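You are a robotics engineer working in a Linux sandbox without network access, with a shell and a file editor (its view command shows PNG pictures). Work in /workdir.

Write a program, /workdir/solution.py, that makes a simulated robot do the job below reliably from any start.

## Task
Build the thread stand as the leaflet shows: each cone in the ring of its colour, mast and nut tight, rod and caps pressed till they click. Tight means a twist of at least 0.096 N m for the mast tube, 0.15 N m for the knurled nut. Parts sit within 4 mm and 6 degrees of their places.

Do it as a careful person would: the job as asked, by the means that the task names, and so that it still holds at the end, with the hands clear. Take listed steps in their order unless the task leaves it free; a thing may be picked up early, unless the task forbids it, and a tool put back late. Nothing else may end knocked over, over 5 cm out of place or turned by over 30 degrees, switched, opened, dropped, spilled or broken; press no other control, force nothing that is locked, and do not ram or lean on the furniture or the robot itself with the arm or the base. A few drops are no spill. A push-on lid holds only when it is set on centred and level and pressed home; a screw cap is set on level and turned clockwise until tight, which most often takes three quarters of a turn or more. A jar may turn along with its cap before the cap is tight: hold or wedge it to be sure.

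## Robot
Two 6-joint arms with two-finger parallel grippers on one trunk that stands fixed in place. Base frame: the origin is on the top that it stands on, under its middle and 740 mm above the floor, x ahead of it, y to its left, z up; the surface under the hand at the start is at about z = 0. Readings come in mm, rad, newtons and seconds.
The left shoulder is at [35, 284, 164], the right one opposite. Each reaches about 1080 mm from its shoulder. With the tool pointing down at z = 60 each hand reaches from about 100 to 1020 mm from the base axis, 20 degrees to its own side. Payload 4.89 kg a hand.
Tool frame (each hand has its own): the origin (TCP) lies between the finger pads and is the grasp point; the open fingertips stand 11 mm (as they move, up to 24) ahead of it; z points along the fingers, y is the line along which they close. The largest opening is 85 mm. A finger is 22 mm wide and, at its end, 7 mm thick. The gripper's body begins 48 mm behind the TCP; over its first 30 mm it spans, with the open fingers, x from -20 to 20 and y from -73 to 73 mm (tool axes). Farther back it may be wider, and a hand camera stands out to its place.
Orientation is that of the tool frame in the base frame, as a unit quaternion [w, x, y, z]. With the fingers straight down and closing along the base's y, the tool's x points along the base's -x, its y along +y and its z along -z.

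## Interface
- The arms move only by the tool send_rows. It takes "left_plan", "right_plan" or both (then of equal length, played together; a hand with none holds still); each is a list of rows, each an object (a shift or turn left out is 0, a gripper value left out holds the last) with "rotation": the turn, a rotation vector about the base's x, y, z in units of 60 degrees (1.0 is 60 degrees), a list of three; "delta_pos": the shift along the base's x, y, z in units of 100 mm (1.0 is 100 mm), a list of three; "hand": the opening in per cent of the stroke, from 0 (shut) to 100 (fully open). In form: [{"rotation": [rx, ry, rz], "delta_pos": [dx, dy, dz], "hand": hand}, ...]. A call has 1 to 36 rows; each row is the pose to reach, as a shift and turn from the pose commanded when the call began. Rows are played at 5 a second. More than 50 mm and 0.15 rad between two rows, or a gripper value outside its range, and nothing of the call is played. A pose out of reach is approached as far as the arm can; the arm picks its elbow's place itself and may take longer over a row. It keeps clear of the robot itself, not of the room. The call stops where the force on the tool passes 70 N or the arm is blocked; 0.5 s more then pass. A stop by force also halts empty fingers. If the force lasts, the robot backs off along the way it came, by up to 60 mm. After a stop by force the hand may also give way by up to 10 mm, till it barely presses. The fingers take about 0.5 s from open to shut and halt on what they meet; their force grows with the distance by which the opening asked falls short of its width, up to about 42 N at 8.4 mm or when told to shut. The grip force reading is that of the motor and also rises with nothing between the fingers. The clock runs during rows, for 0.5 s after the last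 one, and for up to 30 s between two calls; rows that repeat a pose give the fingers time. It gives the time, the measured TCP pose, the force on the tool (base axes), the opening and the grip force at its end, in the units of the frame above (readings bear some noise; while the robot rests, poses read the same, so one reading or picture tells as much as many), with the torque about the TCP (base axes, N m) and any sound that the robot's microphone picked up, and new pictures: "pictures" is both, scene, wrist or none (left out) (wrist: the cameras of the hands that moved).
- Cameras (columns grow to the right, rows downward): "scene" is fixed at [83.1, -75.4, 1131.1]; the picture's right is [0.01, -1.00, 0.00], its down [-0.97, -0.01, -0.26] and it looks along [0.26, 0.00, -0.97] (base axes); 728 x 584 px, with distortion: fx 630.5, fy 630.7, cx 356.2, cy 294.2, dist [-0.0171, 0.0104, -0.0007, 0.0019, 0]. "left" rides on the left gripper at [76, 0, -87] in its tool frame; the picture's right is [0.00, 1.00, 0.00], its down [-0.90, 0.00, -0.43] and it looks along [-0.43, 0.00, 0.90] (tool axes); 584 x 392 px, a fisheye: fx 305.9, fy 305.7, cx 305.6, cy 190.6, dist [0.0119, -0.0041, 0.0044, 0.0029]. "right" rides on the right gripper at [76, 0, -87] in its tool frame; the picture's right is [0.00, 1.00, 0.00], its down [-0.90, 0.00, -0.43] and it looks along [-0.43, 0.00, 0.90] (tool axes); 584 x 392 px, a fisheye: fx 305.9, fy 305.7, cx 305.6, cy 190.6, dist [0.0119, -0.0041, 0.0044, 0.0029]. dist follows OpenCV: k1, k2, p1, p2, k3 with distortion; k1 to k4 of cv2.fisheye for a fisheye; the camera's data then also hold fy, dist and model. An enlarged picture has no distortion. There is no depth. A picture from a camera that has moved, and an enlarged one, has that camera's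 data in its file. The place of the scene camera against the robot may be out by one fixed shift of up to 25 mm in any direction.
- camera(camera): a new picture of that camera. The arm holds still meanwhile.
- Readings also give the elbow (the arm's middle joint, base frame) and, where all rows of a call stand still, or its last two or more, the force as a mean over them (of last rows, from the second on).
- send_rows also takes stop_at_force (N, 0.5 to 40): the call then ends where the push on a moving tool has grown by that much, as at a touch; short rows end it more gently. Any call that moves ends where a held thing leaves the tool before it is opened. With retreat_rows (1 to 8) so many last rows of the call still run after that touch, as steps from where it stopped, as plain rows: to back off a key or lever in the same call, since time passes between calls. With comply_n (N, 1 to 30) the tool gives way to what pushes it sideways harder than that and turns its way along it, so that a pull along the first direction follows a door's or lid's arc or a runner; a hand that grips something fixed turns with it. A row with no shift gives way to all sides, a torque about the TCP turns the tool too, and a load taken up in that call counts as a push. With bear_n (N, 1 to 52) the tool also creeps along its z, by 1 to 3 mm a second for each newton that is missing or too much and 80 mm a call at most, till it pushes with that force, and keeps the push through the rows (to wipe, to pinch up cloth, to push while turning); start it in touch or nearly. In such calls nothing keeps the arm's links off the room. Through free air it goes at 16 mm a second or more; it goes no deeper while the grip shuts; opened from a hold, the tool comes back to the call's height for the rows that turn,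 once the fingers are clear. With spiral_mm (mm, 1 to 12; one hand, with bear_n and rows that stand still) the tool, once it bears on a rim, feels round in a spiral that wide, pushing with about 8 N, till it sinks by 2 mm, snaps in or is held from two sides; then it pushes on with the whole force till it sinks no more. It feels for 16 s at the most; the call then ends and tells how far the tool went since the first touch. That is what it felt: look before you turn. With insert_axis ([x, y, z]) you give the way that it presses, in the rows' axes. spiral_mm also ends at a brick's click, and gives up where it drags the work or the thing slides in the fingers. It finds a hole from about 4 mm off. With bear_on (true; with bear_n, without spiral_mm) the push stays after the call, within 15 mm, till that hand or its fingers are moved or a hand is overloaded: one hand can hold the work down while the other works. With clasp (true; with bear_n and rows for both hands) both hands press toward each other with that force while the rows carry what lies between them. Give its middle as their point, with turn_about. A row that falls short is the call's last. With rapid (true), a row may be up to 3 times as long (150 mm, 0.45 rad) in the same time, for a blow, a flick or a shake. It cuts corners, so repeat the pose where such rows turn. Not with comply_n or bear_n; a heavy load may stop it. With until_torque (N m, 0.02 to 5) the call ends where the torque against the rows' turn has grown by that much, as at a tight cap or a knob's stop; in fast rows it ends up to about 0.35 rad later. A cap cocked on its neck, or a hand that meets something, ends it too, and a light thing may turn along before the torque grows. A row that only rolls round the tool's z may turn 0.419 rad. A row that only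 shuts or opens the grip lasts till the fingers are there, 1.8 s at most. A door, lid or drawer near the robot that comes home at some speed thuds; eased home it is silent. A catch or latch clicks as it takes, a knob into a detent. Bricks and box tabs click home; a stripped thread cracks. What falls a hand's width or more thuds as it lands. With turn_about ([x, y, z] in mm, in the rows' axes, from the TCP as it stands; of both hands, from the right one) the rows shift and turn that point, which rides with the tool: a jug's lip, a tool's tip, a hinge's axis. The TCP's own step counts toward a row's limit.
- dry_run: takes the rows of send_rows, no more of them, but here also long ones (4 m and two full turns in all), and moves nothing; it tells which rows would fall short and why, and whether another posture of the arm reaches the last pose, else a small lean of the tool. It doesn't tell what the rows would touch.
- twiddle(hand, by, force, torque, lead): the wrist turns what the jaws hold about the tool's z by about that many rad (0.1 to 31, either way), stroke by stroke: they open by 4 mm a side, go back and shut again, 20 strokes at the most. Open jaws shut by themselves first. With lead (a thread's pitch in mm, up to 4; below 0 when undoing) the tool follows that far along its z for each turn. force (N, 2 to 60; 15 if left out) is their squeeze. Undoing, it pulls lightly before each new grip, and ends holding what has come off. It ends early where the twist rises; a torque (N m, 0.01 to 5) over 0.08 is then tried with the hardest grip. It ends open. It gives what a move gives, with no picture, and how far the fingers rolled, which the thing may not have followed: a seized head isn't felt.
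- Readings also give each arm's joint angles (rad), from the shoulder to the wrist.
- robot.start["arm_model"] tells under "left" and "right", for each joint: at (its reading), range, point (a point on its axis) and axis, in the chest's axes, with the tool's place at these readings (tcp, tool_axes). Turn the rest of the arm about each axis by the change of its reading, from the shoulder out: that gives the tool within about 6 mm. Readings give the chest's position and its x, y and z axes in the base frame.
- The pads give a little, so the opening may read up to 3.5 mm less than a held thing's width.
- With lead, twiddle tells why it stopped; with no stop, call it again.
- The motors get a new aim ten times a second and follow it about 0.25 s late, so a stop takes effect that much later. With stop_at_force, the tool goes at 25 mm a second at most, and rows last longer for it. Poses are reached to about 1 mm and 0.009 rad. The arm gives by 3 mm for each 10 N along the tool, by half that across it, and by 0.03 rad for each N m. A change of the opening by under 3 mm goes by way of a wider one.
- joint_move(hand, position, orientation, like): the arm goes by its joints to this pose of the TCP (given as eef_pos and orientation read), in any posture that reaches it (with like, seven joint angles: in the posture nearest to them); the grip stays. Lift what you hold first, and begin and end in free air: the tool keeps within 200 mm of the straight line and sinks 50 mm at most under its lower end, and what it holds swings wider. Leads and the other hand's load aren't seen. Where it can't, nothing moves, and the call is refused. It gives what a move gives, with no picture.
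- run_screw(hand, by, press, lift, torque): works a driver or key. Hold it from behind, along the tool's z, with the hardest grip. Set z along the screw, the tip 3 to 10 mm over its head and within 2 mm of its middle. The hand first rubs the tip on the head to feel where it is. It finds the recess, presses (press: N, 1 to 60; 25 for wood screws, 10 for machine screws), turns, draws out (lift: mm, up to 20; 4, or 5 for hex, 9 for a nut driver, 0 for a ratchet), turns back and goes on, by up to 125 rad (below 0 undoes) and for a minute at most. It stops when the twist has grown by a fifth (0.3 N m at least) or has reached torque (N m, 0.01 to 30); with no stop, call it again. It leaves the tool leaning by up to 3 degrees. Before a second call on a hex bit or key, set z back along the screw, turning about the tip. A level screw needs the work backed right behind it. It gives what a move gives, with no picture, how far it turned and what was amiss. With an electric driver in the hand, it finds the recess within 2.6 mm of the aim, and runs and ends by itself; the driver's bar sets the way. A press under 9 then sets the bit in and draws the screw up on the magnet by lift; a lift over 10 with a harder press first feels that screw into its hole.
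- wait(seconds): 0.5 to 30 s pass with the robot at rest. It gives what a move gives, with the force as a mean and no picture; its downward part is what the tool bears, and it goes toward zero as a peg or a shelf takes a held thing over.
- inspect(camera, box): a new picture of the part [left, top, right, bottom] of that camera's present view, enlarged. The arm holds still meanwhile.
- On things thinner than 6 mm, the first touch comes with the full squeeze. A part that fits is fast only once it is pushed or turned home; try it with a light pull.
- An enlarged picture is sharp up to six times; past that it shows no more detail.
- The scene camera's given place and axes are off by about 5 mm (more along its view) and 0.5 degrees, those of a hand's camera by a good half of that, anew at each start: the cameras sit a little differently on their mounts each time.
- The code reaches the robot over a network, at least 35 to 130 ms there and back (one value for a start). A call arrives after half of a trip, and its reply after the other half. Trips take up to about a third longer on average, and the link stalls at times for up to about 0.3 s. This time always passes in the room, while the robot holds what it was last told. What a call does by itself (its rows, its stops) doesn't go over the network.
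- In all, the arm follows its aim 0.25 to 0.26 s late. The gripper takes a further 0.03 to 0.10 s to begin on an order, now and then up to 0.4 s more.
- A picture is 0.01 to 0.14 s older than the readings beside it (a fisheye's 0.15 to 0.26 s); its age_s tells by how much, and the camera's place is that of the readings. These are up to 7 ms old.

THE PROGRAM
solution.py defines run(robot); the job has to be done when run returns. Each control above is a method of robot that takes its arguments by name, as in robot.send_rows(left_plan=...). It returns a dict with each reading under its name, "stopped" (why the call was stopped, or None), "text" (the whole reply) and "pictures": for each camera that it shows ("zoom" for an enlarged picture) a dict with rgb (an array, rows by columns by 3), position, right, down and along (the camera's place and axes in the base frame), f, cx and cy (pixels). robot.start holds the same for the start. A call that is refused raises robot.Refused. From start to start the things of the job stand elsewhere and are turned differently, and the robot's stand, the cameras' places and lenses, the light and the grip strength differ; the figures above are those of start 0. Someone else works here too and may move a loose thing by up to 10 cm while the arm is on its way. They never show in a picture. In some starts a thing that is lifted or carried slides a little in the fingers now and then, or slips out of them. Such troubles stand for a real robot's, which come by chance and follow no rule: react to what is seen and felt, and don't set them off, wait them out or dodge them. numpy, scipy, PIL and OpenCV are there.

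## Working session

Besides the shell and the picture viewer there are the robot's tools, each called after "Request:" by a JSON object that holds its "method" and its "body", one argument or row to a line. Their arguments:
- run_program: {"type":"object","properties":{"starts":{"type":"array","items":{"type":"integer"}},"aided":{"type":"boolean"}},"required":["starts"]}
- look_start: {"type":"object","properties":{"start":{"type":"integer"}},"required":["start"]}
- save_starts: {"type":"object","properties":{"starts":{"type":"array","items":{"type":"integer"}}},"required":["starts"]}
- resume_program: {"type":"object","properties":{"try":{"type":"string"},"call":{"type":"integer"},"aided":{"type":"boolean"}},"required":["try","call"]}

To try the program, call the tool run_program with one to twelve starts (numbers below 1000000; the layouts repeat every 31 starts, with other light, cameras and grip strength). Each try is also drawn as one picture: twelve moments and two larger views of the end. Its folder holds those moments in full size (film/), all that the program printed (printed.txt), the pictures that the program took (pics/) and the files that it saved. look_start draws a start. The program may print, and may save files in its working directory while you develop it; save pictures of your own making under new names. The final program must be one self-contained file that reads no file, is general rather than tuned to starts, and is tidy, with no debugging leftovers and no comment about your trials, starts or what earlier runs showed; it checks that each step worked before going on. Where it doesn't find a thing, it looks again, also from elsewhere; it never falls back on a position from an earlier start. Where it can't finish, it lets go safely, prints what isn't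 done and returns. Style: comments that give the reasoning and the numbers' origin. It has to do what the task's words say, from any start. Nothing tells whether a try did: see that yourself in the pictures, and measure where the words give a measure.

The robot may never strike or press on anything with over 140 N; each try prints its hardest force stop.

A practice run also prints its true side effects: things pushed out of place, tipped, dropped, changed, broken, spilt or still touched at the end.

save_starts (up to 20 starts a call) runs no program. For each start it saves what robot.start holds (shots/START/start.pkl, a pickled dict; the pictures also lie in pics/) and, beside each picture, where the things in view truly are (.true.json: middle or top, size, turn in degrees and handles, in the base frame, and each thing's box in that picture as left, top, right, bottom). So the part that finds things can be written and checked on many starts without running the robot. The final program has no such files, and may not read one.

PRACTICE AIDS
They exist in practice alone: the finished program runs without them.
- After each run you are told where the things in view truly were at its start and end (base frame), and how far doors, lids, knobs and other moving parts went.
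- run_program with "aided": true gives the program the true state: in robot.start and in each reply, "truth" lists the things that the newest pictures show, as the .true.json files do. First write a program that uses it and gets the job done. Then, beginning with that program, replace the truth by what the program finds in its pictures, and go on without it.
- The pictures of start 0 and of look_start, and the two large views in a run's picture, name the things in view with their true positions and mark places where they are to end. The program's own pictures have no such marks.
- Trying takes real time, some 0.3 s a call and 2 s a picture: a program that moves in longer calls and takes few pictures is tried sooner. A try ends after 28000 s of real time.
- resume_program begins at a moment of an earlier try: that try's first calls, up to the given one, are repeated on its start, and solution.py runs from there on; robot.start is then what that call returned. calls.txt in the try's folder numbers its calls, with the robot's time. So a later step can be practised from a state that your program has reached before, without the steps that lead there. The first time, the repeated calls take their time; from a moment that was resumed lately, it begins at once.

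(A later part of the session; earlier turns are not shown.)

```bash
cd /workdir
mkdir -p dev/p; cat > dev/p/p0_head.py <<'E'
"""Build the thread stand in the leaflet's order.

Mast, four pads, four holders, four cones, four caps, rod, guide, nut.

The hand cameras are calibrated on the rings of the base and then survey the
table. Each part is found again from close by, gripped, measured in the fingers
and fed onto its pin with a light touch; depth, clicks, twist and a last picture
tell whether it sits. Lengths are in mm and angles in rad, in the base frame
unless a comment says otherwise.
"""
import itertools

import cv2
import numpy as np
from scipy import ndimage
from scipy.optimize import least_squares
from scipy.spatial.transform import Rotation


class Trouble(Exception):
    """A step did not work; the caller may try again in another way."""


# --------------------------------------------------------------------- geometry

UP = np.array([0.0, 0.0, 1.0])
FINGERS_DOWN = np.diag([-1.0, 1.0, -1.0])


def norm(v):
    return np.sqrt(np.einsum('...i,...i', v, v))


def unit(v):
    v = np.asarray(v, float)
    return v / np.maximum(norm(v), 1e-12)[..., None]


def rotation(vector):
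    return Rotation.from_rotvec(vector).as_matrix()


def turn_of(matrix):
    return Rotation.from_matrix(matrix).as_rotvec()


def about(axis, angle):
    """Rotation(s) about x, y or z (axis 0, 1 or 2)."""
    return rotation(np.multiply.outer(angle, np.eye(3)[axis]))


def angle_between(a, b):
    return np.arctan2(norm(np.cross(a, b)), np.einsum('...i,...i', a, b))


def swing(a, b):
    """The shortest rotation that takes direction a to direction b."""
    axis = np.cross(a, b)
    if norm(axis) < 1e-9:
        axis = np.cross(a, np.eye(3)[np.argmin(np.abs(a))])
    return rotation(unit(axis) * angle_between(a, b))


def wrap(angle, period=2 * np.pi):
    return (angle + period / 2) % period - period / 2


def frame(position=(0, 0, 0), axes=np.eye(3)):
    """4 x 4 pose(s) from position(s) and axes."""
    position, axes = np.asarray(position, float), np.asarray(axes)
    pose = np.zeros(np.broadcast_shapes(position.shape[:-1], axes.shape[:-2]) + (4, 4))
    pose[..., :3, :3], pose[..., :3, 3], pose[..., 3, 3] = axes, position, 1
    return pose


def shifted(pose, shift):
    return frame(pose[..., :3, 3] + shift, pose[..., :3, :3])


def carry(pose, points):
    """Points given in a pose's own frame, in the frame that the pose is given in."""
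    return points @ np.swapaxes(pose[..., :3, :3], -1, -2) + pose[..., None, :3, 3]


def blend(a, b, fractions):
    """Poses on the straight way from a to b."""
    fractions = np.asarray(fractions, float)[:, None]
    turn = turn_of(b[:3, :3] @ a[:3, :3].T)
    return frame(a[:3, 3] + fractions * (b[:3, 3] - a[:3, 3]), rotation(fractions * turn) @ a[:3, :3])


def circle(count):
    """Unit vectors evenly round the z axis."""
    angles = np.arange(count) * 2 * np.pi / count
    return np.stack([np.cos(angles), np.sin(angles), 0 * angles], -1)


E
cat > dev/p/p1_arm.py <<'E'
# ------------------------------------------------------------ arms and clearance

# Link lengths as robot.start["arm_model"] gives them. The right arm is the
# left one mirrored in y; "side" is +1 for the left and -1 for the right.
SHOULDER = np.array([60.0, 420.0, 164.0])
UPPER_ARM, FOREARM, WRIST_ASIDE, WRIST_OUT, WRIST_TO_TCP = 425.0, 392.0, 134.0, 100.0, 242.0
# The joints' ranges less a margin. The elbow is kept bent and the fifth joint
# within 70 degrees of its middle, away from the singular postures.
JOINT_LOW = np.array([-2.85, -1.5, 0.35, -0.4, 0.35, -2.95])
JOINT_HIGH = np.array([2.85, 1.8, 2.82, 3.5, 2.8, 2.95])
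PALM = 48.0  # the gripper's body begins this far behind the TCP
WIDEST = 85.0


def joints_for(side, poses):
    """Joint angles (elbow up) for tool poses, and which poses are within reach."""
    mirror = np.array([1.0, side, 1.0])
    axes = poses[:, :3, :3] * np.outer(mirror, mirror)
    wrist = poses[:, :3, 3] * mirror - WRIST_TO_TCP * axes[:, :, 2] - SHOULDER
    out = np.sqrt(np.maximum(norm(wrist[:, :2]) ** 2 - WRIST_ASIDE ** 2, 0))
    heading = wrap(np.arctan2(wrist[:, 1], wrist[:, 0]) + np.arctan2(WRIST_ASIDE, out))
    rest = about(2, -heading) @ axes @ FINGERS_DOWN
    pitch = np.arctan2(rest[:, 0, 2], rest[:, 2, 2])
    reach, height = out - WRIST_OUT * np.cos(pitch), wrist[:, 2] + WRIST_OUT * np.sin(pitch)
    bend = (reach ** 2 + height ** 2 - UPPER_ARM ** 2 - FOREARM ** 2) / (2 * UPPER_ARM * FOREARM)
    elbow = np.arccos(np.clip(bend, -1, 1))
    lift = np.arctan2(reach, height) - np.arctan2(FOREARM * np.sin(elbow),
                                                  UPPER_ARM + FOREARM * np.cos(elbow))
    joints = np.stack([-heading, lift, elbow, lift + elbow - pitch,
                       np.arccos(np.clip(rest[:, 1, 2], -1, 1)),
                       np.arctan2(rest[:, 1, 0], rest[:, 1, 1])], -1)
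    return joints, (out > 80) & ((joints > JOINT_LOW) & (joints < JOINT_HIGH)).all(1)


def arm_links(side, joints):
    """Tool poses for joint angles, and the links as {name: (end, end, radius)}."""
    heading, lift, elbow, wrist1, wrist2, wrist3 = joints.T
    mirror = np.array([1.0, side, 1.0])
    plane, pitch = about(2, -heading), about(1, lift + elbow - wrist1)
    axes = pitch @ about(0, wrist2 - np.pi / 2) @ about(2, wrist3) @ FINGERS_DOWN
    knee = UPPER_ARM * about(1, lift)[:, :, 2]
    cuff = knee + FOREARM * about(1, lift + elbow)[:, :, 2]
    wrist, along = cuff + WRIST_OUT * pitch[:, :, 0], axes[:, :, 2]

    def at(point, aside):
        return (np.einsum('nij,nj->ni', plane, point - [0, aside, 0]) + SHOULDER) * mirror

    # Housings and their radii were measured in pictures of the arms.
    links = {'shoulder': (at(0 * knee, 0), at(0 * knee, 155), 61),
             'upper arm': (at(0 * knee, 138), at(knee, 138), 52),
             'elbow': (at(knee, 150), at(knee, 20), 60),
             'forearm': (at(knee, 7), at(cuff, 7), 40),
             'wrist 1': (at(cuff, -13), at(cuff, WRIST_ASIDE), 41),
             'wrist 2': (at(cuff - 20 * pitch[:, :, 0], WRIST_ASIDE), at(wrist, WRIST_ASIDE), 41),
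             'wrist 3': (at(wrist - 20 * along, WRIST_ASIDE), at(wrist + 100 * along, WRIST_ASIDE), 41)}
    poses = frame(at(wrist + WRIST_TO_TCP * along, WRIST_ASIDE), plane @ axes * np.outer(mirror, mirror))
    return poses, links


def link_balls(links, names=None):
    """Centres (poses x balls x 3) and radii of balls that fill the named links."""
    centres, radii = [], []
    for name in names or links:
        a, b, radius = links[name]
        steps = np.linspace(0, 1, int(norm(b[0] - a[0]) / radius * 1.3) + 2)
        centres.append(a[:, None] + steps[:, None] * (b - a)[:, None])
        radii += [radius] * len(steps)
    return np.concatenate(centres, 1), np.array(radii, float)


def fingertip(opening):
    """How far the tips stand ahead of the TCP: 11 mm open, 24 shut, on a 57 mm link."""
    return np.sqrt(57.15 ** 2 - (opening / 2 - 5.3) ** 2) - 32.4


def hand_balls(opening):
    """Rows of x, y, z, radius (tool frame): balls that fill the gripper and its camera."""
    half, tip = opening / 2, fingertip(opening)
    finger = [(x, half + 3.5, tip - back, 3.5)
              for x in (-7.5, -2.5, 2.5, 7.5) for back in (3.5, 9, 14.5, 20, 27, 34)]
    finger += [(x, half + y, tip, 0) for x in (-11, 11) for y in (0, 7)]
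    finger += [(x, half + y, tip - back, radius) for x in (-4, 4)
               for y, back, radius in ((7, 22, 7), (8, 31, 8), (10, 41, 10))]
    knuckle, hinge = np.array([half + 23, tip - 53]), np.array([52 + half / 6, -64 - half / 1.9])
    inner, root = np.array([half + 8, tip - 46]), np.array([13, -70])
    for part in np.linspace(0, 1, 4):
        finger += [(x, *(knuckle + part * (hinge - knuckle)), 11) for x in (-9, 9)]
        finger += [(x, *(inner + part * (root - inner)), 9) for x in (-12, 12)]
    finger = np.array(finger, float)
    body = [(x, y, -PALM - 12, 12) for x in (-9, 0, 9) for y in (-12, 0, 12)]
    body += [(0, -22, -88, 27), (0, 22, -88, 27), (0, 0, -102, 39), (0, 0, -122, 39)]
    camera = [(81, 0, -98, 23), (62, 0, -110, 11), (47, 0, -118, 11)]
    return np.concatenate([finger, finger * [1, -1, 1, 1], body, camera])


class Solid:
    """An obstacle: a box or cylinder, or a capsule if rounded."""

    def __init__(self, pose, half, cylinder=False, rounding=0.0):
        self.pose, self.half = pose, np.array(half, float)
        self.cylinder, self.rounding = cylinder, rounding

    @classmethod
    def box(cls, low, high):
        low, high = np.array(low, float), np.array(high, float)
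        return cls(frame((low + high) / 2), (high - low) / 2)

    @classmethod
    def rod(cls, a, b, radius, rounded=False):
        a, b = np.array(a, float), np.array(b, float)
        rounding = radius if rounded else 0.0
        return cls(frame((a + b) / 2, swing(UP, unit(b - a))), (radius - rounding, norm(b - a) / 2),
                   True, rounding)

    def distance(self, points):
        local = np.abs((points - self.pose[:3, 3]) @ self.pose[:3, :3])
        if self.cylinder:
            local = np.stack([norm(local[..., :2]), local[..., 2]], -1)
        over = local - self.half
        return norm(np.maximum(over, 0)) + np.minimum(over.max(-1), 0) - self.rounding


def gap(centres, radii, solids, enough=40.0):
    """For each set of balls, the least distance to the solids (at most `enough`)."""
    least = np.full(len(centres), enough)
    middles = centres.mean(1)
    spans = (norm(centres - middles[:, None]) + radii).max(1)
    for solid in solids:
        near = np.flatnonzero(solid.distance(middles) - spans < least)
        if len(near):
            least[near] = np.minimum(least[near], (solid.distance(centres[near]) - radii).min(1))
    return least


def link_gap(centres, radii, link):
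    a, b, radius = link
    way, offset = (b - a)[:, None], centres - a[:, None]
    part = np.clip((offset * way).sum(-1) / (way * way).sum(-1), 0, 1)
    return (norm(offset - part[..., None] * way) - radii).min(1) - radius


def pedestal(side):
    x, y = SHOULDER[0], side * SHOULDER[1]
    return [Solid.rod((x, y, 0), (x, y, 45), 76), Solid.rod((x, y, 40), (x, y, 182), 62, rounded=True)]


def clearance(side, poses, opening, solids, load=None):
    """Free space round arm, hand and load (balls in the tool frame); -inf out of reach.

    The links are modelled more roughly than the hand, so 10 mm are held back for them.
    """
    joints, reachable = joints_for(side, poses)
    result = np.full(len(poses), -np.inf)
    if not reachable.any():
        return result
    links = arm_links(side, joints[reachable])[1]
    balls = hand_balls(opening) if load is None else np.concatenate([hand_balls(opening), load])
    hand = carry(poses[reachable], balls[:, :3]), balls[:, 3]
    wrist = link_balls(links, ('wrist 1', 'wrist 2', 'wrist 3'))
    gaps = [gap(*hand, solids), gap(*link_balls(links), solids, 50.0) - 10,
            gap(*hand, pedestal(side), 50.0) - 6, gap(*wrist, pedestal(side), 50.0) - 10]
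    gaps += [link_gap(*hand, links[name]) - 10 for name in ('shoulder', 'upper arm', 'forearm')]
    gaps += [link_gap(*wrist, links[name]) - 10 for name in ('shoulder', 'upper arm')]
    result[reachable] = np.min(gaps, 0)
    return result


def arm_balls(side, pose, opening):
    """Rows of x, y, z, radius for a whole arm, to tell what it hides from a camera."""
    centres, radii = link_balls(arm_links(side, joints_for(side, pose[None])[0])[1])
    hand = hand_balls(opening)
    column = [(SHOULDER[0], side * SHOULDER[1], z, radius) for z, radius in ((10, 74), (60, 64), (110, 62))]
    return np.concatenate([np.c_[centres[0], radii], np.c_[carry(pose, hand[:, :3]), hand[:, 3]], column])


def behind(balls, eye, points):
    """Which points are hidden from the eye by one of the balls."""
    offsets = balls[:, :3] - eye
    ahead = norm(offsets) > balls[:, 3] + 5  # leaves out the camera's own housing
    offsets, radii = offsets[ahead], balls[ahead, 3]
    depths = unit(points - eye) @ offsets.T
    crossed = norm(offsets) ** 2 - depths ** 2 < (radii + 0.8) ** 2
    return (crossed & (depths > 0) & (depths < norm(points - eye)[..., None])).any(-1)


E
cat > dev/p/p3_view.py <<'E'
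# --------------------------------------------------------------------- pictures

class View:
    """One picture of a hand camera, with the camera's place and what the arms hide."""

    def __init__(self, picture, correction, balls):
        self.rgb = np.asarray(picture['rgb'], np.uint8)
        self.size = np.array(self.rgb.shape[1::-1])
        self.focal = np.array([picture['f'], picture.get('fy', picture['f'])], float)
        self.centre = np.array([picture['cx'], picture['cy']], float)
        self.fisheye = list(picture['dist']) if picture.get('model') == 'fisheye' else None
        axes = np.array([picture['right'], picture['down'], picture['along']], float).T
        self.given = frame(picture['position'], rotation(turn_of(axes)))
        self.balls = balls
        self.correct(correction)

    def correct(self, correction):
        """Apply the mount's error: a shift and a turn in the camera's own axes."""
        pose = self.given @ frame(correction[:3], rotation(correction[3:]))
        self.eye, self.axes = pose[:3, 3], pose[:3, :3]

    def _bend(self, angle):
        return np.polyval(self.fisheye[::-1] + [1], angle ** 2)

    def project(self, points):
        local = (np.asarray(points, float) - self.eye) @ self.axes
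        if self.fisheye is None:
            return self.centre + self.focal * local[..., :2] / np.maximum(local[..., 2:], 1)
        angle = np.arctan2(norm(local[..., :2]), local[..., 2])
        return self.centre + self.focal * unit(local[..., :2]) * (angle * self._bend(angle))[..., None]

    def rays(self, pixels):
        flat = (np.asarray(pixels, float) - self.centre) / self.focal
        if self.fisheye is not None:
            angle = norm(flat)
            for _ in range(3):
                angle = norm(flat) / self._bend(angle)
            flat = unit(flat) * np.tan(angle)[..., None]
        return unit(np.concatenate([flat, np.ones_like(flat[..., :1])], -1)) @ self.axes.T

    def on_level(self, pixels, z):
        """Where the pixels' rays meet the level z."""
        rays = self.rays(pixels)
        return self.eye + rays * (z - self.eye[2]) / np.minimum(rays[..., 2:], -1e-3)

    def sees(self, points, border=3):
        pixels = self.project(points)
        inside = ((pixels > border) & (pixels < self.size - 1 - border)).all(-1)
        inside[inside] = ~behind(self.balls, self.eye, points[inside])
        return inside

    def sample(self, pixels):
        """Colours between the pixels."""
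        rows_columns = np.moveaxis(pixels[..., ::-1], -1, 0)
        return np.stack([ndimage.map_coordinates(self.rgb[..., k], rows_columns, np.float32, 1, 'nearest')
                         for k in range(3)], -1)

    def colours(self, points):
        return self.sample(self.project(points))


E
cat > dev/p/p5_hand.py <<'E'
# ------------------------------------------------------------------ moving a hand

ROW_SHIFT, ROW_TURN = 48.0, 0.145  # just under the limits of one row


class Hand:
    """One arm: its readings, the pose last commanded, its camera and what it holds."""

    def __init__(self, robot, readings, name):
        self.robot, self.readings, self.name = robot, readings, name
        self.side = 1 if name == 'left' else -1
        self.other = None
        self.aim = self.pose
        self.correction = np.zeros(6)
        self.lens = robot.start['pictures'][name]
        self.mount = np.linalg.inv(self.pose) @ View(self.lens, self.correction, None).given
        self.held = None  # the part in the fingers
        self.hold = None  # its pose in the tool frame
        self.heard = ''

    @property
    def pose(self):
        w, x, y, z = self.readings[self.name + '_orientation']
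        return frame(self.readings[self.name + '_eef_pos'], Rotation.from_quat([x, y, z, w]).as_matrix())

    @property
    def joints(self):
        return np.delete(self.readings[self.name + '_joint angles'], 2)  # the third reading is a dummy

    @property
    def opening(self):
        return float(np.clip(self.readings[self.name + '_grip_width'], 0, WIDEST))

    @property
    def force(self):
        return np.array(self.readings[self.name + '_ft_force'], float)

    @property
    def load(self):
        if self.held is None:
            return None
        balls = self.held.kind.balls
        return np.c_[carry(self.hold, balls[:, :3]), balls[:, 3]]

    def solids(self):
        """This arm as an obstacle for the other one."""
        links = arm_links(self.side, self.joints[None])[1]
        grip, camera = carry(self.pose, np.array([[0, 0, -45.0], [40, 0, -90]]))
        return ([Solid.rod(a[0], b[0], radius + 10, rounded=True) for a, b, radius in links.values()]
                + [Solid.rod(grip, camera, 85, rounded=True)] + pedestal(self.side))

    def _note(self, reply):
        self.readings.update({key: value for key, value in reply.items() if key.startswith(('left_', 'right_'))})
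        self.heard += str(reply.get('heard') or '')
        return reply['stopped']

    def _rows(self, poses):
        turns = turn_of(poses[:, :3, :3] @ self.aim[:3, :3].T) / (np.pi / 3)
        shifts = (poses[:, :3, 3] - self.aim[:3, 3]) / 100
        return [{'rotation': turn.tolist(), 'delta_pos': shift.tolist()} for turn, shift in zip(turns, shifts)]

    def play(self, poses, opening=None, settle=0, **options):
        """Play one row for each pose, then `settle` rows at rest. Returns why it stopped, or None."""
        poses = np.concatenate([poses] + [poses[-1:]] * settle)
        while len(poses):
            rows = self._rows(poses[:36])
            # A call ends before its rotation vectors come near half a turn or drift apart.
            turns = np.array([[0, 0, 0]] + [row['rotation'] for row in rows]) * np.pi / 3
            unfit = (norm(turns[1:]) > 2.9) | (norm(np.diff(turns, axis=0)) > 0.1499)
            rows = rows[:max(1, np.argmax(unfit))] if unfit.any() else rows
            if opening is not None:
                rows[0]['hand'] = float(np.clip(100 * opening / WIDEST, 0, 100))
            try:
                stopped = self._note(self.robot.send_rows(**{self.name + '_plan': rows}, **options))
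            except self.robot.Refused as refusal:
                raise Trouble(f'a move was refused ({refusal})') from None
            if stopped:
                self._resume_from(poses[:len(rows)], stopped)
                return stopped
            self.aim, poses = poses[len(rows) - 1], poses[len(rows):]
        if settle and norm(self.force) < 3:
            # The arm sticks and slips by some 0.5 mm round its command, so one
            # reading only nudges the book-keeping of that command.
            far_off = norm(self.pose[:3, 3] - self.aim[:3, 3]) > 4
            self.aim = blend(self.aim, self.pose, [1.0 if far_off else 0.25])[0]
        return None

    def _resume_from(self, poses, stopped):
        """After a stop the command lies on the rows' line or at the measured pose, as the reply says."""
        if "row's line" not in stopped:
            self.aim = self.pose
            return
        corners = np.concatenate([self.aim[None], poses])
        line = np.concatenate([blend(a, b, np.linspace(0, 1, 25)) for a, b in zip(corners, corners[1:])])
        self.aim = line[np.argmin(norm(line[:, :3, 3] - self.pose[:3, 3]))]

    def line(self, goal, step=ROW_SHIFT, **options):
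        """Go straight to a pose in rows of at most `step`."""
        count = max(1, norm(goal[:3, 3] - self.aim[:3, 3]) / step,
                    norm(turn_of(goal[:3, :3] @ self.aim[:3, :3].T)) / ROW_TURN)
        return self.play(blend(self.aim, goal, np.linspace(0, 1, int(np.ceil(count)) + 1)[1:]), **options)

    def shift(self, shift, **options):
        return self.line(shifted(self.aim, shift), **options)

    def set_opening(self, opening):
        return self.play(self.aim[None], opening=opening)

    def twiddle(self, **options):
        try:
            reply = self.robot.twiddle(hand=self.name, **options)
        except self.robot.Refused as refusal:
            raise Trouble(f'turning was refused ({refusal})') from None
        self._note(reply)
        self.aim = self.pose
        return reply

    def view_from(self, pose):
        """The camera's geometry with the tool at a pose."""
        view = View(self.lens, self.correction, None)
        view.given = pose @ self.mount
        view.correct(self.correction)
        return view

    def picture(self, points=None):
        """A new picture: whole, or enlarged to just hold the points."""
        if points is None:
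            picture = self.robot.camera(camera=self.name)['pictures'][self.name]
        else:
            view = self.view_from(self.pose)
            pixels = view.project(points)
            low = np.clip(pixels.min(0), 0, view.size - 40)
            high = np.clip(pixels.max(0), low + 40, view.size)
            box = [int(edge) for edge in (*low, *high)]
            picture = self.robot.inspect(camera=self.name, box=box)['pictures']['zoom']
        balls = np.concatenate([arm_balls(hand.side, hand.pose, hand.opening) for hand in (self, self.other)])
        return View(picture, self.correction, balls)

    def pose_in(self, view):
        """The tool's pose when the picture was taken; the camera's data have more digits than the readings."""
        return view.given @ np.linalg.inv(self.mount)


def joint_path(side, corners):
    """Closely spaced tool poses through the corner poses, each leg straight in the joints."""
    joints, reachable = joints_for(side, np.array(corners))
    if not reachable[1:].all():
        return None
    legs = [np.linspace(a, b, int(np.abs(b - a).max() / 0.012) + 2)[1:] for a, b in zip(joints, joints[1:])]
    return arm_links(side, np.concatenate([joints[:1]] + legs))[0]


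def as_rows(path, step):
    """Thin a closely spaced path out to rows, with shorter ones at its two ends."""
    shifts = norm(np.diff(path[:, :3, 3], axis=0)) / step
    turns = norm(turn_of(path[1:, :3, :3] @ np.swapaxes(path[:-1, :3, :3], 1, 2))) / (0.9 * ROW_TURN)
    length = np.r_[0, np.cumsum(np.maximum(shifts, turns) + 1e-9)]
    weights = np.r_[0.5, np.ones(max(0, int(np.ceil(length[-1] - 1.3)))), 0.6, 0.2]
    places = np.interp(np.cumsum(weights) / weights.sum() * length[-1], length, np.arange(len(path)))
    starts = np.minimum(places.astype(int), len(path) - 2)
    return np.array([blend(path[i], path[i + 1], [place - i])[0] for i, place in zip(starts, places)])


E
cat > dev/p/p6_cell.py <<'E'
# ------------------------------------------------------- both arms in their room

OVER_ALL = 125.0  # hands travel above this, clear of the tallest loose part (a cone on a tray)


def ball_outline(middle, radius):
    """Points all round a ball, to frame it in a picture."""
    ring = circle(12)
    return middle + radius * np.concatenate([ring, ring[:, [0, 2, 1]], ring[:, [2, 0, 1]]])


class Cell:
    """Moves the hands about the room without touching anything, and points their cameras."""

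    def __init__(self, robot):
        readings = dict(robot.start)
        self.left, self.right = self.hands = [Hand(robot, readings, name) for name in ('left', 'right')]
        self.left.other, self.right.other = self.right, self.left
        self.bench = None
        self.base = None
        self.parts = []
        self.parks = {}

    def solids(self, without=None):
        """All known obstacles but the arms."""
        solids = self.bench.solids() if self.bench else Bench.unseen()
        if self.base:
            solids += self.base.solids()
        for part in self.parts:
            if part is not without and all(part is not hand.held for hand in self.hands):
                solids += part.solids()
        return solids

    def travel(self, hand, goal, opening=None, settle=0):
        """Go to a pose in free air: directly if that is clear, else over the top."""
        solids = self.solids() + hand.other.solids()
        widths = {hand.opening, hand.opening if opening is None else opening}
        start, best = hand.aim, None

        def room(poses, more=()):
            return np.min([clearance(hand.side, poses, width, solids + list(more), hand.load)
                           for width in widths], 0)

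        def raised(pose, height):
            return shifted(pose, UP * max(0.0, height - pose[2, 3]))

        def routes():
            yield [start, goal]
            heights = max(start[2, 3], goal[2, 3]) + np.array([0, 50, 110, 180, 260])
            for height in heights:
                yield [start, raised(start, height), raised(goal, height), goal]
            ends = joints_for(hand.side, np.array([start, goal]))[0]
            for lift, elbow in ((0.0, 1.6), (-0.3, 1.7), (-0.1, 1.2), (-0.6, 1.7), (0.3, 1.3)):
                folded = ends.copy()
                folded[:, 1:5] = lift, elbow, lift + elbow, np.pi / 2
                for rise in (0, 80):
                    yield [start, shifted(start, UP * rise), *arm_links(hand.side, folded)[0],
                           shifted(goal, UP * rise), goal]

        # Someone may have moved a part unseen, so the level of the loose parts counts as solid.
        # Rows cut corners a little: 22 mm are kept free, except close to a narrower end.
        level = [Solid.box((-2000, -2000, -500), (2000, 2000, OVER_ALL - 22))]
        at_ends = room(np.array([start, goal]), level)
        for corners in routes():
            path = joint_path(hand.side, corners)
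            if path is None:
                continue
            tested = path[1::2]
            wanted = np.full(len(tested), 22.0)
            for end, there in zip((start, goal), at_ends):
                away = norm(tested[:, :3, 3] - end[:3, 3]) + 60 * norm(turn_of(tested[:, :3, :3] @ end[:3, :3].T))
                wanted = np.minimum(wanted, max(there, -OVER_ALL) - 2 + 0.15 * away)
            lack = (wanted - room(tested, level)).max()
            if best is None or lack < best[0]:
                if lack <= 0 or room(tested).min() > min(6.0, room(np.array([start, goal])).min() - 1):
                    best = lack, path
            if lack <= 0:
                break
        if best is None:
            raise Trouble(f'no free way for the {hand.name} hand')
        stopped = hand.play(as_rows(best[1], 40.0 if hand.held else ROW_SHIFT), opening, settle)
        if stopped:
            raise Trouble(f'the {hand.name} hand was stopped on its way ({stopped})')

    def park_pose(self, hand):
        """Folded up and swung as far outward as the walls allow."""
        if hand.name not in self.parks:
            joints = np.array([[-out, lift, 1.35 - lift, 1.35, np.pi / 2, 0.0]
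                               for out in np.arange(1.0, -0.5, -0.1) for lift in (-0.25, -0.5)])
            poses = arm_links(hand.side, joints)[0]
            self.parks[hand.name] = poses[np.argmax(clearance(hand.side, poses, WIDEST, self.bench.solids()) > 30)]
        return self.parks[hand.name]

    def park(self, hand):
        if norm(hand.aim[:3, 3] - self.park_pose(hand)[:3, 3]) > 10:
            self.travel(hand, self.park_pose(hand))

    def effort(self, hand, poses):
        """About how many rows it takes the hand to get to each pose."""
        roll = np.abs(joints_for(hand.side, poses)[0] - hand.joints) @ [0.3, 0, 0, 0.3, 0.3, 1]
        return np.maximum(norm(poses[:, :3, 3] - hand.aim[:3, 3]) / ROW_SHIFT, roll / ROW_TURN)

    def viewpoints(self, hand, target, distance, slant, bearing=None, spread=25.0):
        """Tool poses from which the camera has a free sight of the target, the best first.

        The line of sight should be `slant` off the vertical, heading for `bearing` if one is given.
        """
        grid = np.array(list(itertools.product(
            np.arange(24) * np.pi / 12, slant + np.array([0, -0.2, 0.2, 0.4, 0.6]), (0, -0.35, 0.35), (1, 1.3))))
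        heading, lean, aside, farther = grid.T
        axes = about(2, heading) @ about(0, aside)
        sight = np.einsum('nij,nj->ni', axes, about(1, -lean) @ -UP)
        # The target is put 14 degrees above the picture's middle, where no finger
        # is in the way; that line is 0.2 rad off the tool's axis.
        axes = axes @ about(1, 0.2 - lean) @ FINGERS_DOWN
        eyes = target - sight * (distance * farther)[:, None]
        poses = frame(eyes - axes @ hand.mount[:3, 3], axes)
        cost = self.effort(hand, poses) + 40 * (farther - 1) + 10 * np.abs(aside)
        if bearing is None:
            cost += 80 * np.abs(angle_between(sight, -UP) - abs(slant))
        else:
            cost += 120 * angle_between(sight, about(2, bearing) @ about(1, -slant) @ -UP)
        level = Solid.box((-2000, -2000, -500), (2000, 2000, OVER_ALL - 22))
        things = self.solids()
        free = clearance(hand.side, poses, WIDEST, things + hand.other.solids() + [level], hand.load) > 22
        things = [solid for solid in things if solid.distance(target) > spread]
        rim = target + spread * np.concatenate([circle(8), 0.4 * circle(4)])
        others = arm_balls(hand.other.side, hand.other.pose, hand.other.opening)
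        order = [i for i in np.argsort(cost) if free[i]]
        best = np.inf
        for i in order:
            if cost[i] > best + 10:
                cost[i] += 200
                continue
            hidden = behind(np.concatenate([arm_balls(hand.side, poses[i], WIDEST), others]), eyes[i], rim)
            lines = rim + np.arange(8, 200, 8)[:, None, None] * unit(eyes[i] - rim)
            for solid in things:
                hidden |= (solid.distance(lines) < 0).any(0)
            cost[i] += 200 * hidden.mean()
            best = min(best, cost[i])
        return poses[sorted(order, key=lambda i: cost[i])]

    def look_at(self, hand, target, distance, slant, radius, bearing=None, spread=25.0):
        """Take the camera to a viewpoint and picture all within `radius` of the target (None: all it sees)."""
        target = np.array(target, float)
        for pose in self.viewpoints(hand, target, distance, slant, bearing, spread)[:4]:
            try:
                self.travel(hand, pose, None if hand.held else WIDEST, settle=2)
            except Trouble:
                continue
            return hand.picture(None if radius is None else ball_outline(target, radius))
        raise Trouble(f'the {hand.name} camera finds no viewpoint')


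E
cat > dev/p/p2_things.py <<'E'
# ------------------------------------------------------------------- the things
# All sizes were measured in calibrated close-ups, to about 0.3 mm for the parts
# and 5 mm for the furniture.

TRAY_TOP = 8.0


class Bench:
    """The table with its trays, blocks, leaflet and walls, placed by the point between the trays."""

    TRAY_HALF, TRAY_ASIDE = 144.0, 290.0
    BLOCKS = {'mast': (100.0, -395.0), 'rod': (100.0, -325.0)}
    BLOCK_RADIUS, BLOCK_TOP = 20.0, 38.0

    def __init__(self, middle):
        self.middle = np.array([*middle, 0.0])

    @staticmethod
    def _fixed():
        """The table top and the camera pole between the arms."""
        return [Solid.box((-2000, -2000, -500), (2000, 2000, 0)), Solid.rod((-25, 0, 0), (-25, 0, 80), 58),
                Solid.box((-140, -35, 70), (62, 35, 116)), Solid.rod((-35, 0, 110), (-420, 0, 1150), 30)]

    @classmethod
    def unseen(cls):
        """While the bench is not found, the leaflet may stand anywhere along the back wall."""
        return cls._fixed() + [Solid.box((745, -2000, 0), (1200, 2000, 2000)),
                               Solid.box((600, -2000, 0), (1200, 2000, 265))]

    def _box(self, low, high):
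        return Solid.box(self.middle + low, self.middle + high)

    def trays(self):
        return [self._box((-self.TRAY_HALF, y - self.TRAY_HALF, -50), (self.TRAY_HALF, y + self.TRAY_HALF, TRAY_TOP))
                for y in (self.TRAY_ASIDE, -self.TRAY_ASIDE)]

    def block(self, name):
        return self.middle + [*self.BLOCKS[name], TRAY_TOP]

    def solids(self):
        blocks = [Solid.rod(self.block(name), self.block(name) + UP * (self.BLOCK_TOP - TRAY_TOP),
                            self.BLOCK_RADIUS + 1) for name in self.BLOCKS]
        leaflet = Solid(frame(self.middle + [252, 0, 125], about(1, 0.53)), (14, 216, 156))
        walls = [self._box((378, -2000, 0), (900, 2000, 2000)), self._box((-2000, -1200, 0), (900, -725, 2000)),
                 self._box((0, 690, 0), (900, 1500, 450)), self._box((230, -216, 0), (372, 216, 110))]
        return self._fixed() + self.trays() + blocks + [leaflet] + walls

    def level(self, points):
        """Height of the surface under the points."""
        local = np.abs(points[..., :2] - self.middle[:2])
        return TRAY_TOP * (np.abs(local - [0, self.TRAY_ASIDE]) < self.TRAY_HALF).all(-1)

    def holds(self, points, margin=0.0):
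        """Whether points are over the open table: not beyond its edges, not under the leaflet."""
        x, y = np.moveaxis(points[..., :2] - self.middle[:2], -1, 0)
        on_table = (x > -420 + margin) & (x < 372 - margin) & (y > -720 + margin) & (y < 670 - margin)
        return on_table & ((x < 168 - margin) | (np.abs(y) > 211 + margin))


E
cat > dev/p/p4_find.py <<'E'
# --------------------------------------------------------------- finding things

def find_bench(views):
    """Place the bench by its two grey trays, which are far less red than the wood round them."""
    cell = 3.0
    xs, ys = np.arange(60, 680, cell), np.arange(-900, 900, cell)
    grid = np.stack(np.broadcast_arrays(xs[:, None], ys, TRAY_TOP), -1)
    local = np.stack(np.broadcast_arrays(np.arange(-58, 59)[:, None], np.arange(-155, 156)), -1) * cell
    outside = (np.abs(np.abs(local) - [0, Bench.TRAY_ASIDE]) - (Bench.TRAY_HALF - 4)).max(-1)  # a 4 mm wooden rim
    pattern = (np.clip(outside / cell, -1, 1) * (np.abs(outside) < 24)).astype(np.float32)
    pattern[pattern > 0] *= -pattern[pattern < 0].sum() / pattern[pattern > 0].sum()
    score = 0
    for view in views:
        seen, colours = view.sees(grid), view.colours(grid)
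        warmth = np.log((colours[..., 0] + 10) ** 2 / (colours[..., 2] + 10))
        middle = np.percentile(warmth[seen], (8, 70)).mean()
        sides = (np.clip((warmth - middle) / 0.2, -1, 1) * seen).astype(np.float32)
        score = score + cv2.matchTemplate(sides, pattern, cv2.TM_CCORR) / np.abs(pattern).sum()
    row, column = np.unravel_index(np.argmax(score), score.shape)
    return Bench((xs[row + 58], ys[column + 155])), score.max()


E
cat > dev/survey_run.py <<'E'
import sys,pickle,time
def run(robot):
    sys.stdout=open('out.txt','w',buffering=1); t0=time.time()
    c=Cell(robot); data=[]
    def keep(h,v,tag):
        data.append((h.name,tag,dict(v.__dict__)))
        q=joints_for(h.side,h.pose[None])[0][0]
        print(tag,h.name,'eye',v.eye.round(),'aimerr',(h.pose[:3,3]-h.aim[:3,3]).round(1),'ik',abs(q-h.joints).max().round(3),'wall %.0f cpu %.0f'%(time.time()-t0,time.process_time()))
    L,R=c.left,c.right
    v=c.look_at(L,(370,250,0),600,0.1,None,spread=200); keep(L,v,'wide')
    c.bench,s=find_bench([v]); print('bench',c.bench.middle,s)
    yc=c.bench.middle[1]
    B=np.array([t for t in robot.start['truth'] if 'base' in t['name']][0]['centre'][:2]+[16.])
    class Bs:
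        def solids(s): return [Solid.rod(B,B+[0,0,130],75),Solid.rod(c.bench.block('mast'),c.bench.block('mast')+[0,0,150],15)]
    c.base=Bs()
    for h in (L,R):
        c.park(h.other)
        for x,y in ((520,400),(220,400),(200,130),(480,130)):
            keep(h,c.look_at(h,(x,yc+h.side*y,0),520,0.1,225,spread=150),'survey')
        for b,sl,d in ((0,0.55,370),(-2.1*h.side,0.4,370),(0,0,330)):
            keep(h,c.look_at(h,B,d,sl,125,bearing=b,spread=70),'cal')
    pickle.dump((data,robot.start['truth'],c.bench.middle),open('data.pkl','wb'))
E
cat dev/p/p[0-6]*.py dev/survey_run.py > solution.py
cat > dev/fake.py <<'E'
# kinematic stand-in for the robot: catches python errors and planning failures without the simulator
import pickle,numpy as np,json
from scipy.spatial.transform import Rotation
class Fake:
    class Refused(Exception): pass
    def __init__(s,S,start):
        s.S=S; s.start=pickle.load(open(f'/workdir/shots/{start}/start.pkl','rb')); s.st={k:v for k,v in s.start.items() if k.startswith(('left_','right_'))}
        s.start['truth']=json.load(open(f'/workdir/shots/{start}/pics/000_scene.true.json'))['things']; s.t=0
        s.mount={h:np.linalg.inv(s.pose(h))@S.View(s.start['pictures'][h],np.zeros(6),None).given for h in ('left','right')}
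    def pose(s,h):
        w,x,y,z=s.st[h+'_orientation']; return s.S.frame(s.st[h+'_eef_pos'],Rotation.from_quat([x,y,z,w]).as_matrix())
    def send_rows(s,left_plan=None,right_plan=None,**k):
        for h,pl in (('left',left_plan),('right',right_plan)):
            if not pl: continue
            d=np.array([[0,0,0]]+[r['delta_pos'] for r in pl])*100; w=np.array([[0,0,0]]+[r['rotation'] for r in pl])*np.pi/3
            assert len(pl)<=36 and np.linalg.norm(np.diff(d,axis=0),axis=1).max()<=50 and np.linalg.norm(np.diff(w,axis=0),axis=1).max()<=.15
            T=s.pose(h); T=s.S.frame(T[:3,3]+d[-1],s.S.rotation(w[-1])@T[:3,:3]); x,y,z,ww=Rotation.from_matrix(T[:3,:3]).as_quat()
            s.st[h+'_eef_pos']=list(T[:3,3]); s.st[h+'_orientation']=[ww,x,y,z]
            s.st[h+'_joint angles']=list(np.insert(s.S.joints_for(1 if h=='left' else -1,T[None])[0][0],2,0))
            for r in pl:
                if 'hand' in r: s.st[h+'_grip_width']=r['hand']*.85
            s.t+=0.6+0.2*len(pl)
        return dict(s.st,stopped=None,time=s.t)
    def pic(s,h):
        T=s.pose(h)@s.mount[h]; return dict(s.start['pictures'][h],position=T[:3,3],right=T[:3,0],down=T[:3,1],along=T[:3,2])
    def camera(s,camera): return {'pictures':{camera:s.pic(camera)}}
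    def inspect(s,camera,box): return {'pictures':{'zoom':s.pic(camera)}}
E
cat > dev/t1.py <<'E'
import sys,os,time; sys.path[:0]=['/workdir','/workdir/dev']; os.chdir('/tmp')
import solution as S; from fake import Fake
for st,yc in ((0,-70),(28,180),(27,-170),(17,130),(10,-170)):
    S.find_bench=lambda v:(S.Bench((367,yc)),1)
    f=Fake(S,st); t=time.time(); S.run(f); sys.stdout=sys.__stdout__; print(st,'sim',f.t,'cpu',time.time()-t)
print(open('out.txt').read())
E
python3 dev/t1.py
```

```text
Traceback (most recent call last):
  File "/workdir/dev/t1.py", line 5, in <module>
    f=Fake(S,st); t=time.time(); S.run(f); sys.stdout=sys.__stdout__; print(st,'sim',f.t,'cpu',time.time()-t)
                                 ~~~~~^^^
  File "/workdir/solution.py", line 751, in run
    v=c.look_at(L,(370,250,0),600,0.1,None,spread=200); keep(L,v,'wide')
  File "/workdir/solution.py", line 739, in look_at
    raise Trouble(f'the {hand.name} camera finds no viewpoint')
solution.Trouble: the left camera finds no viewpoint
```

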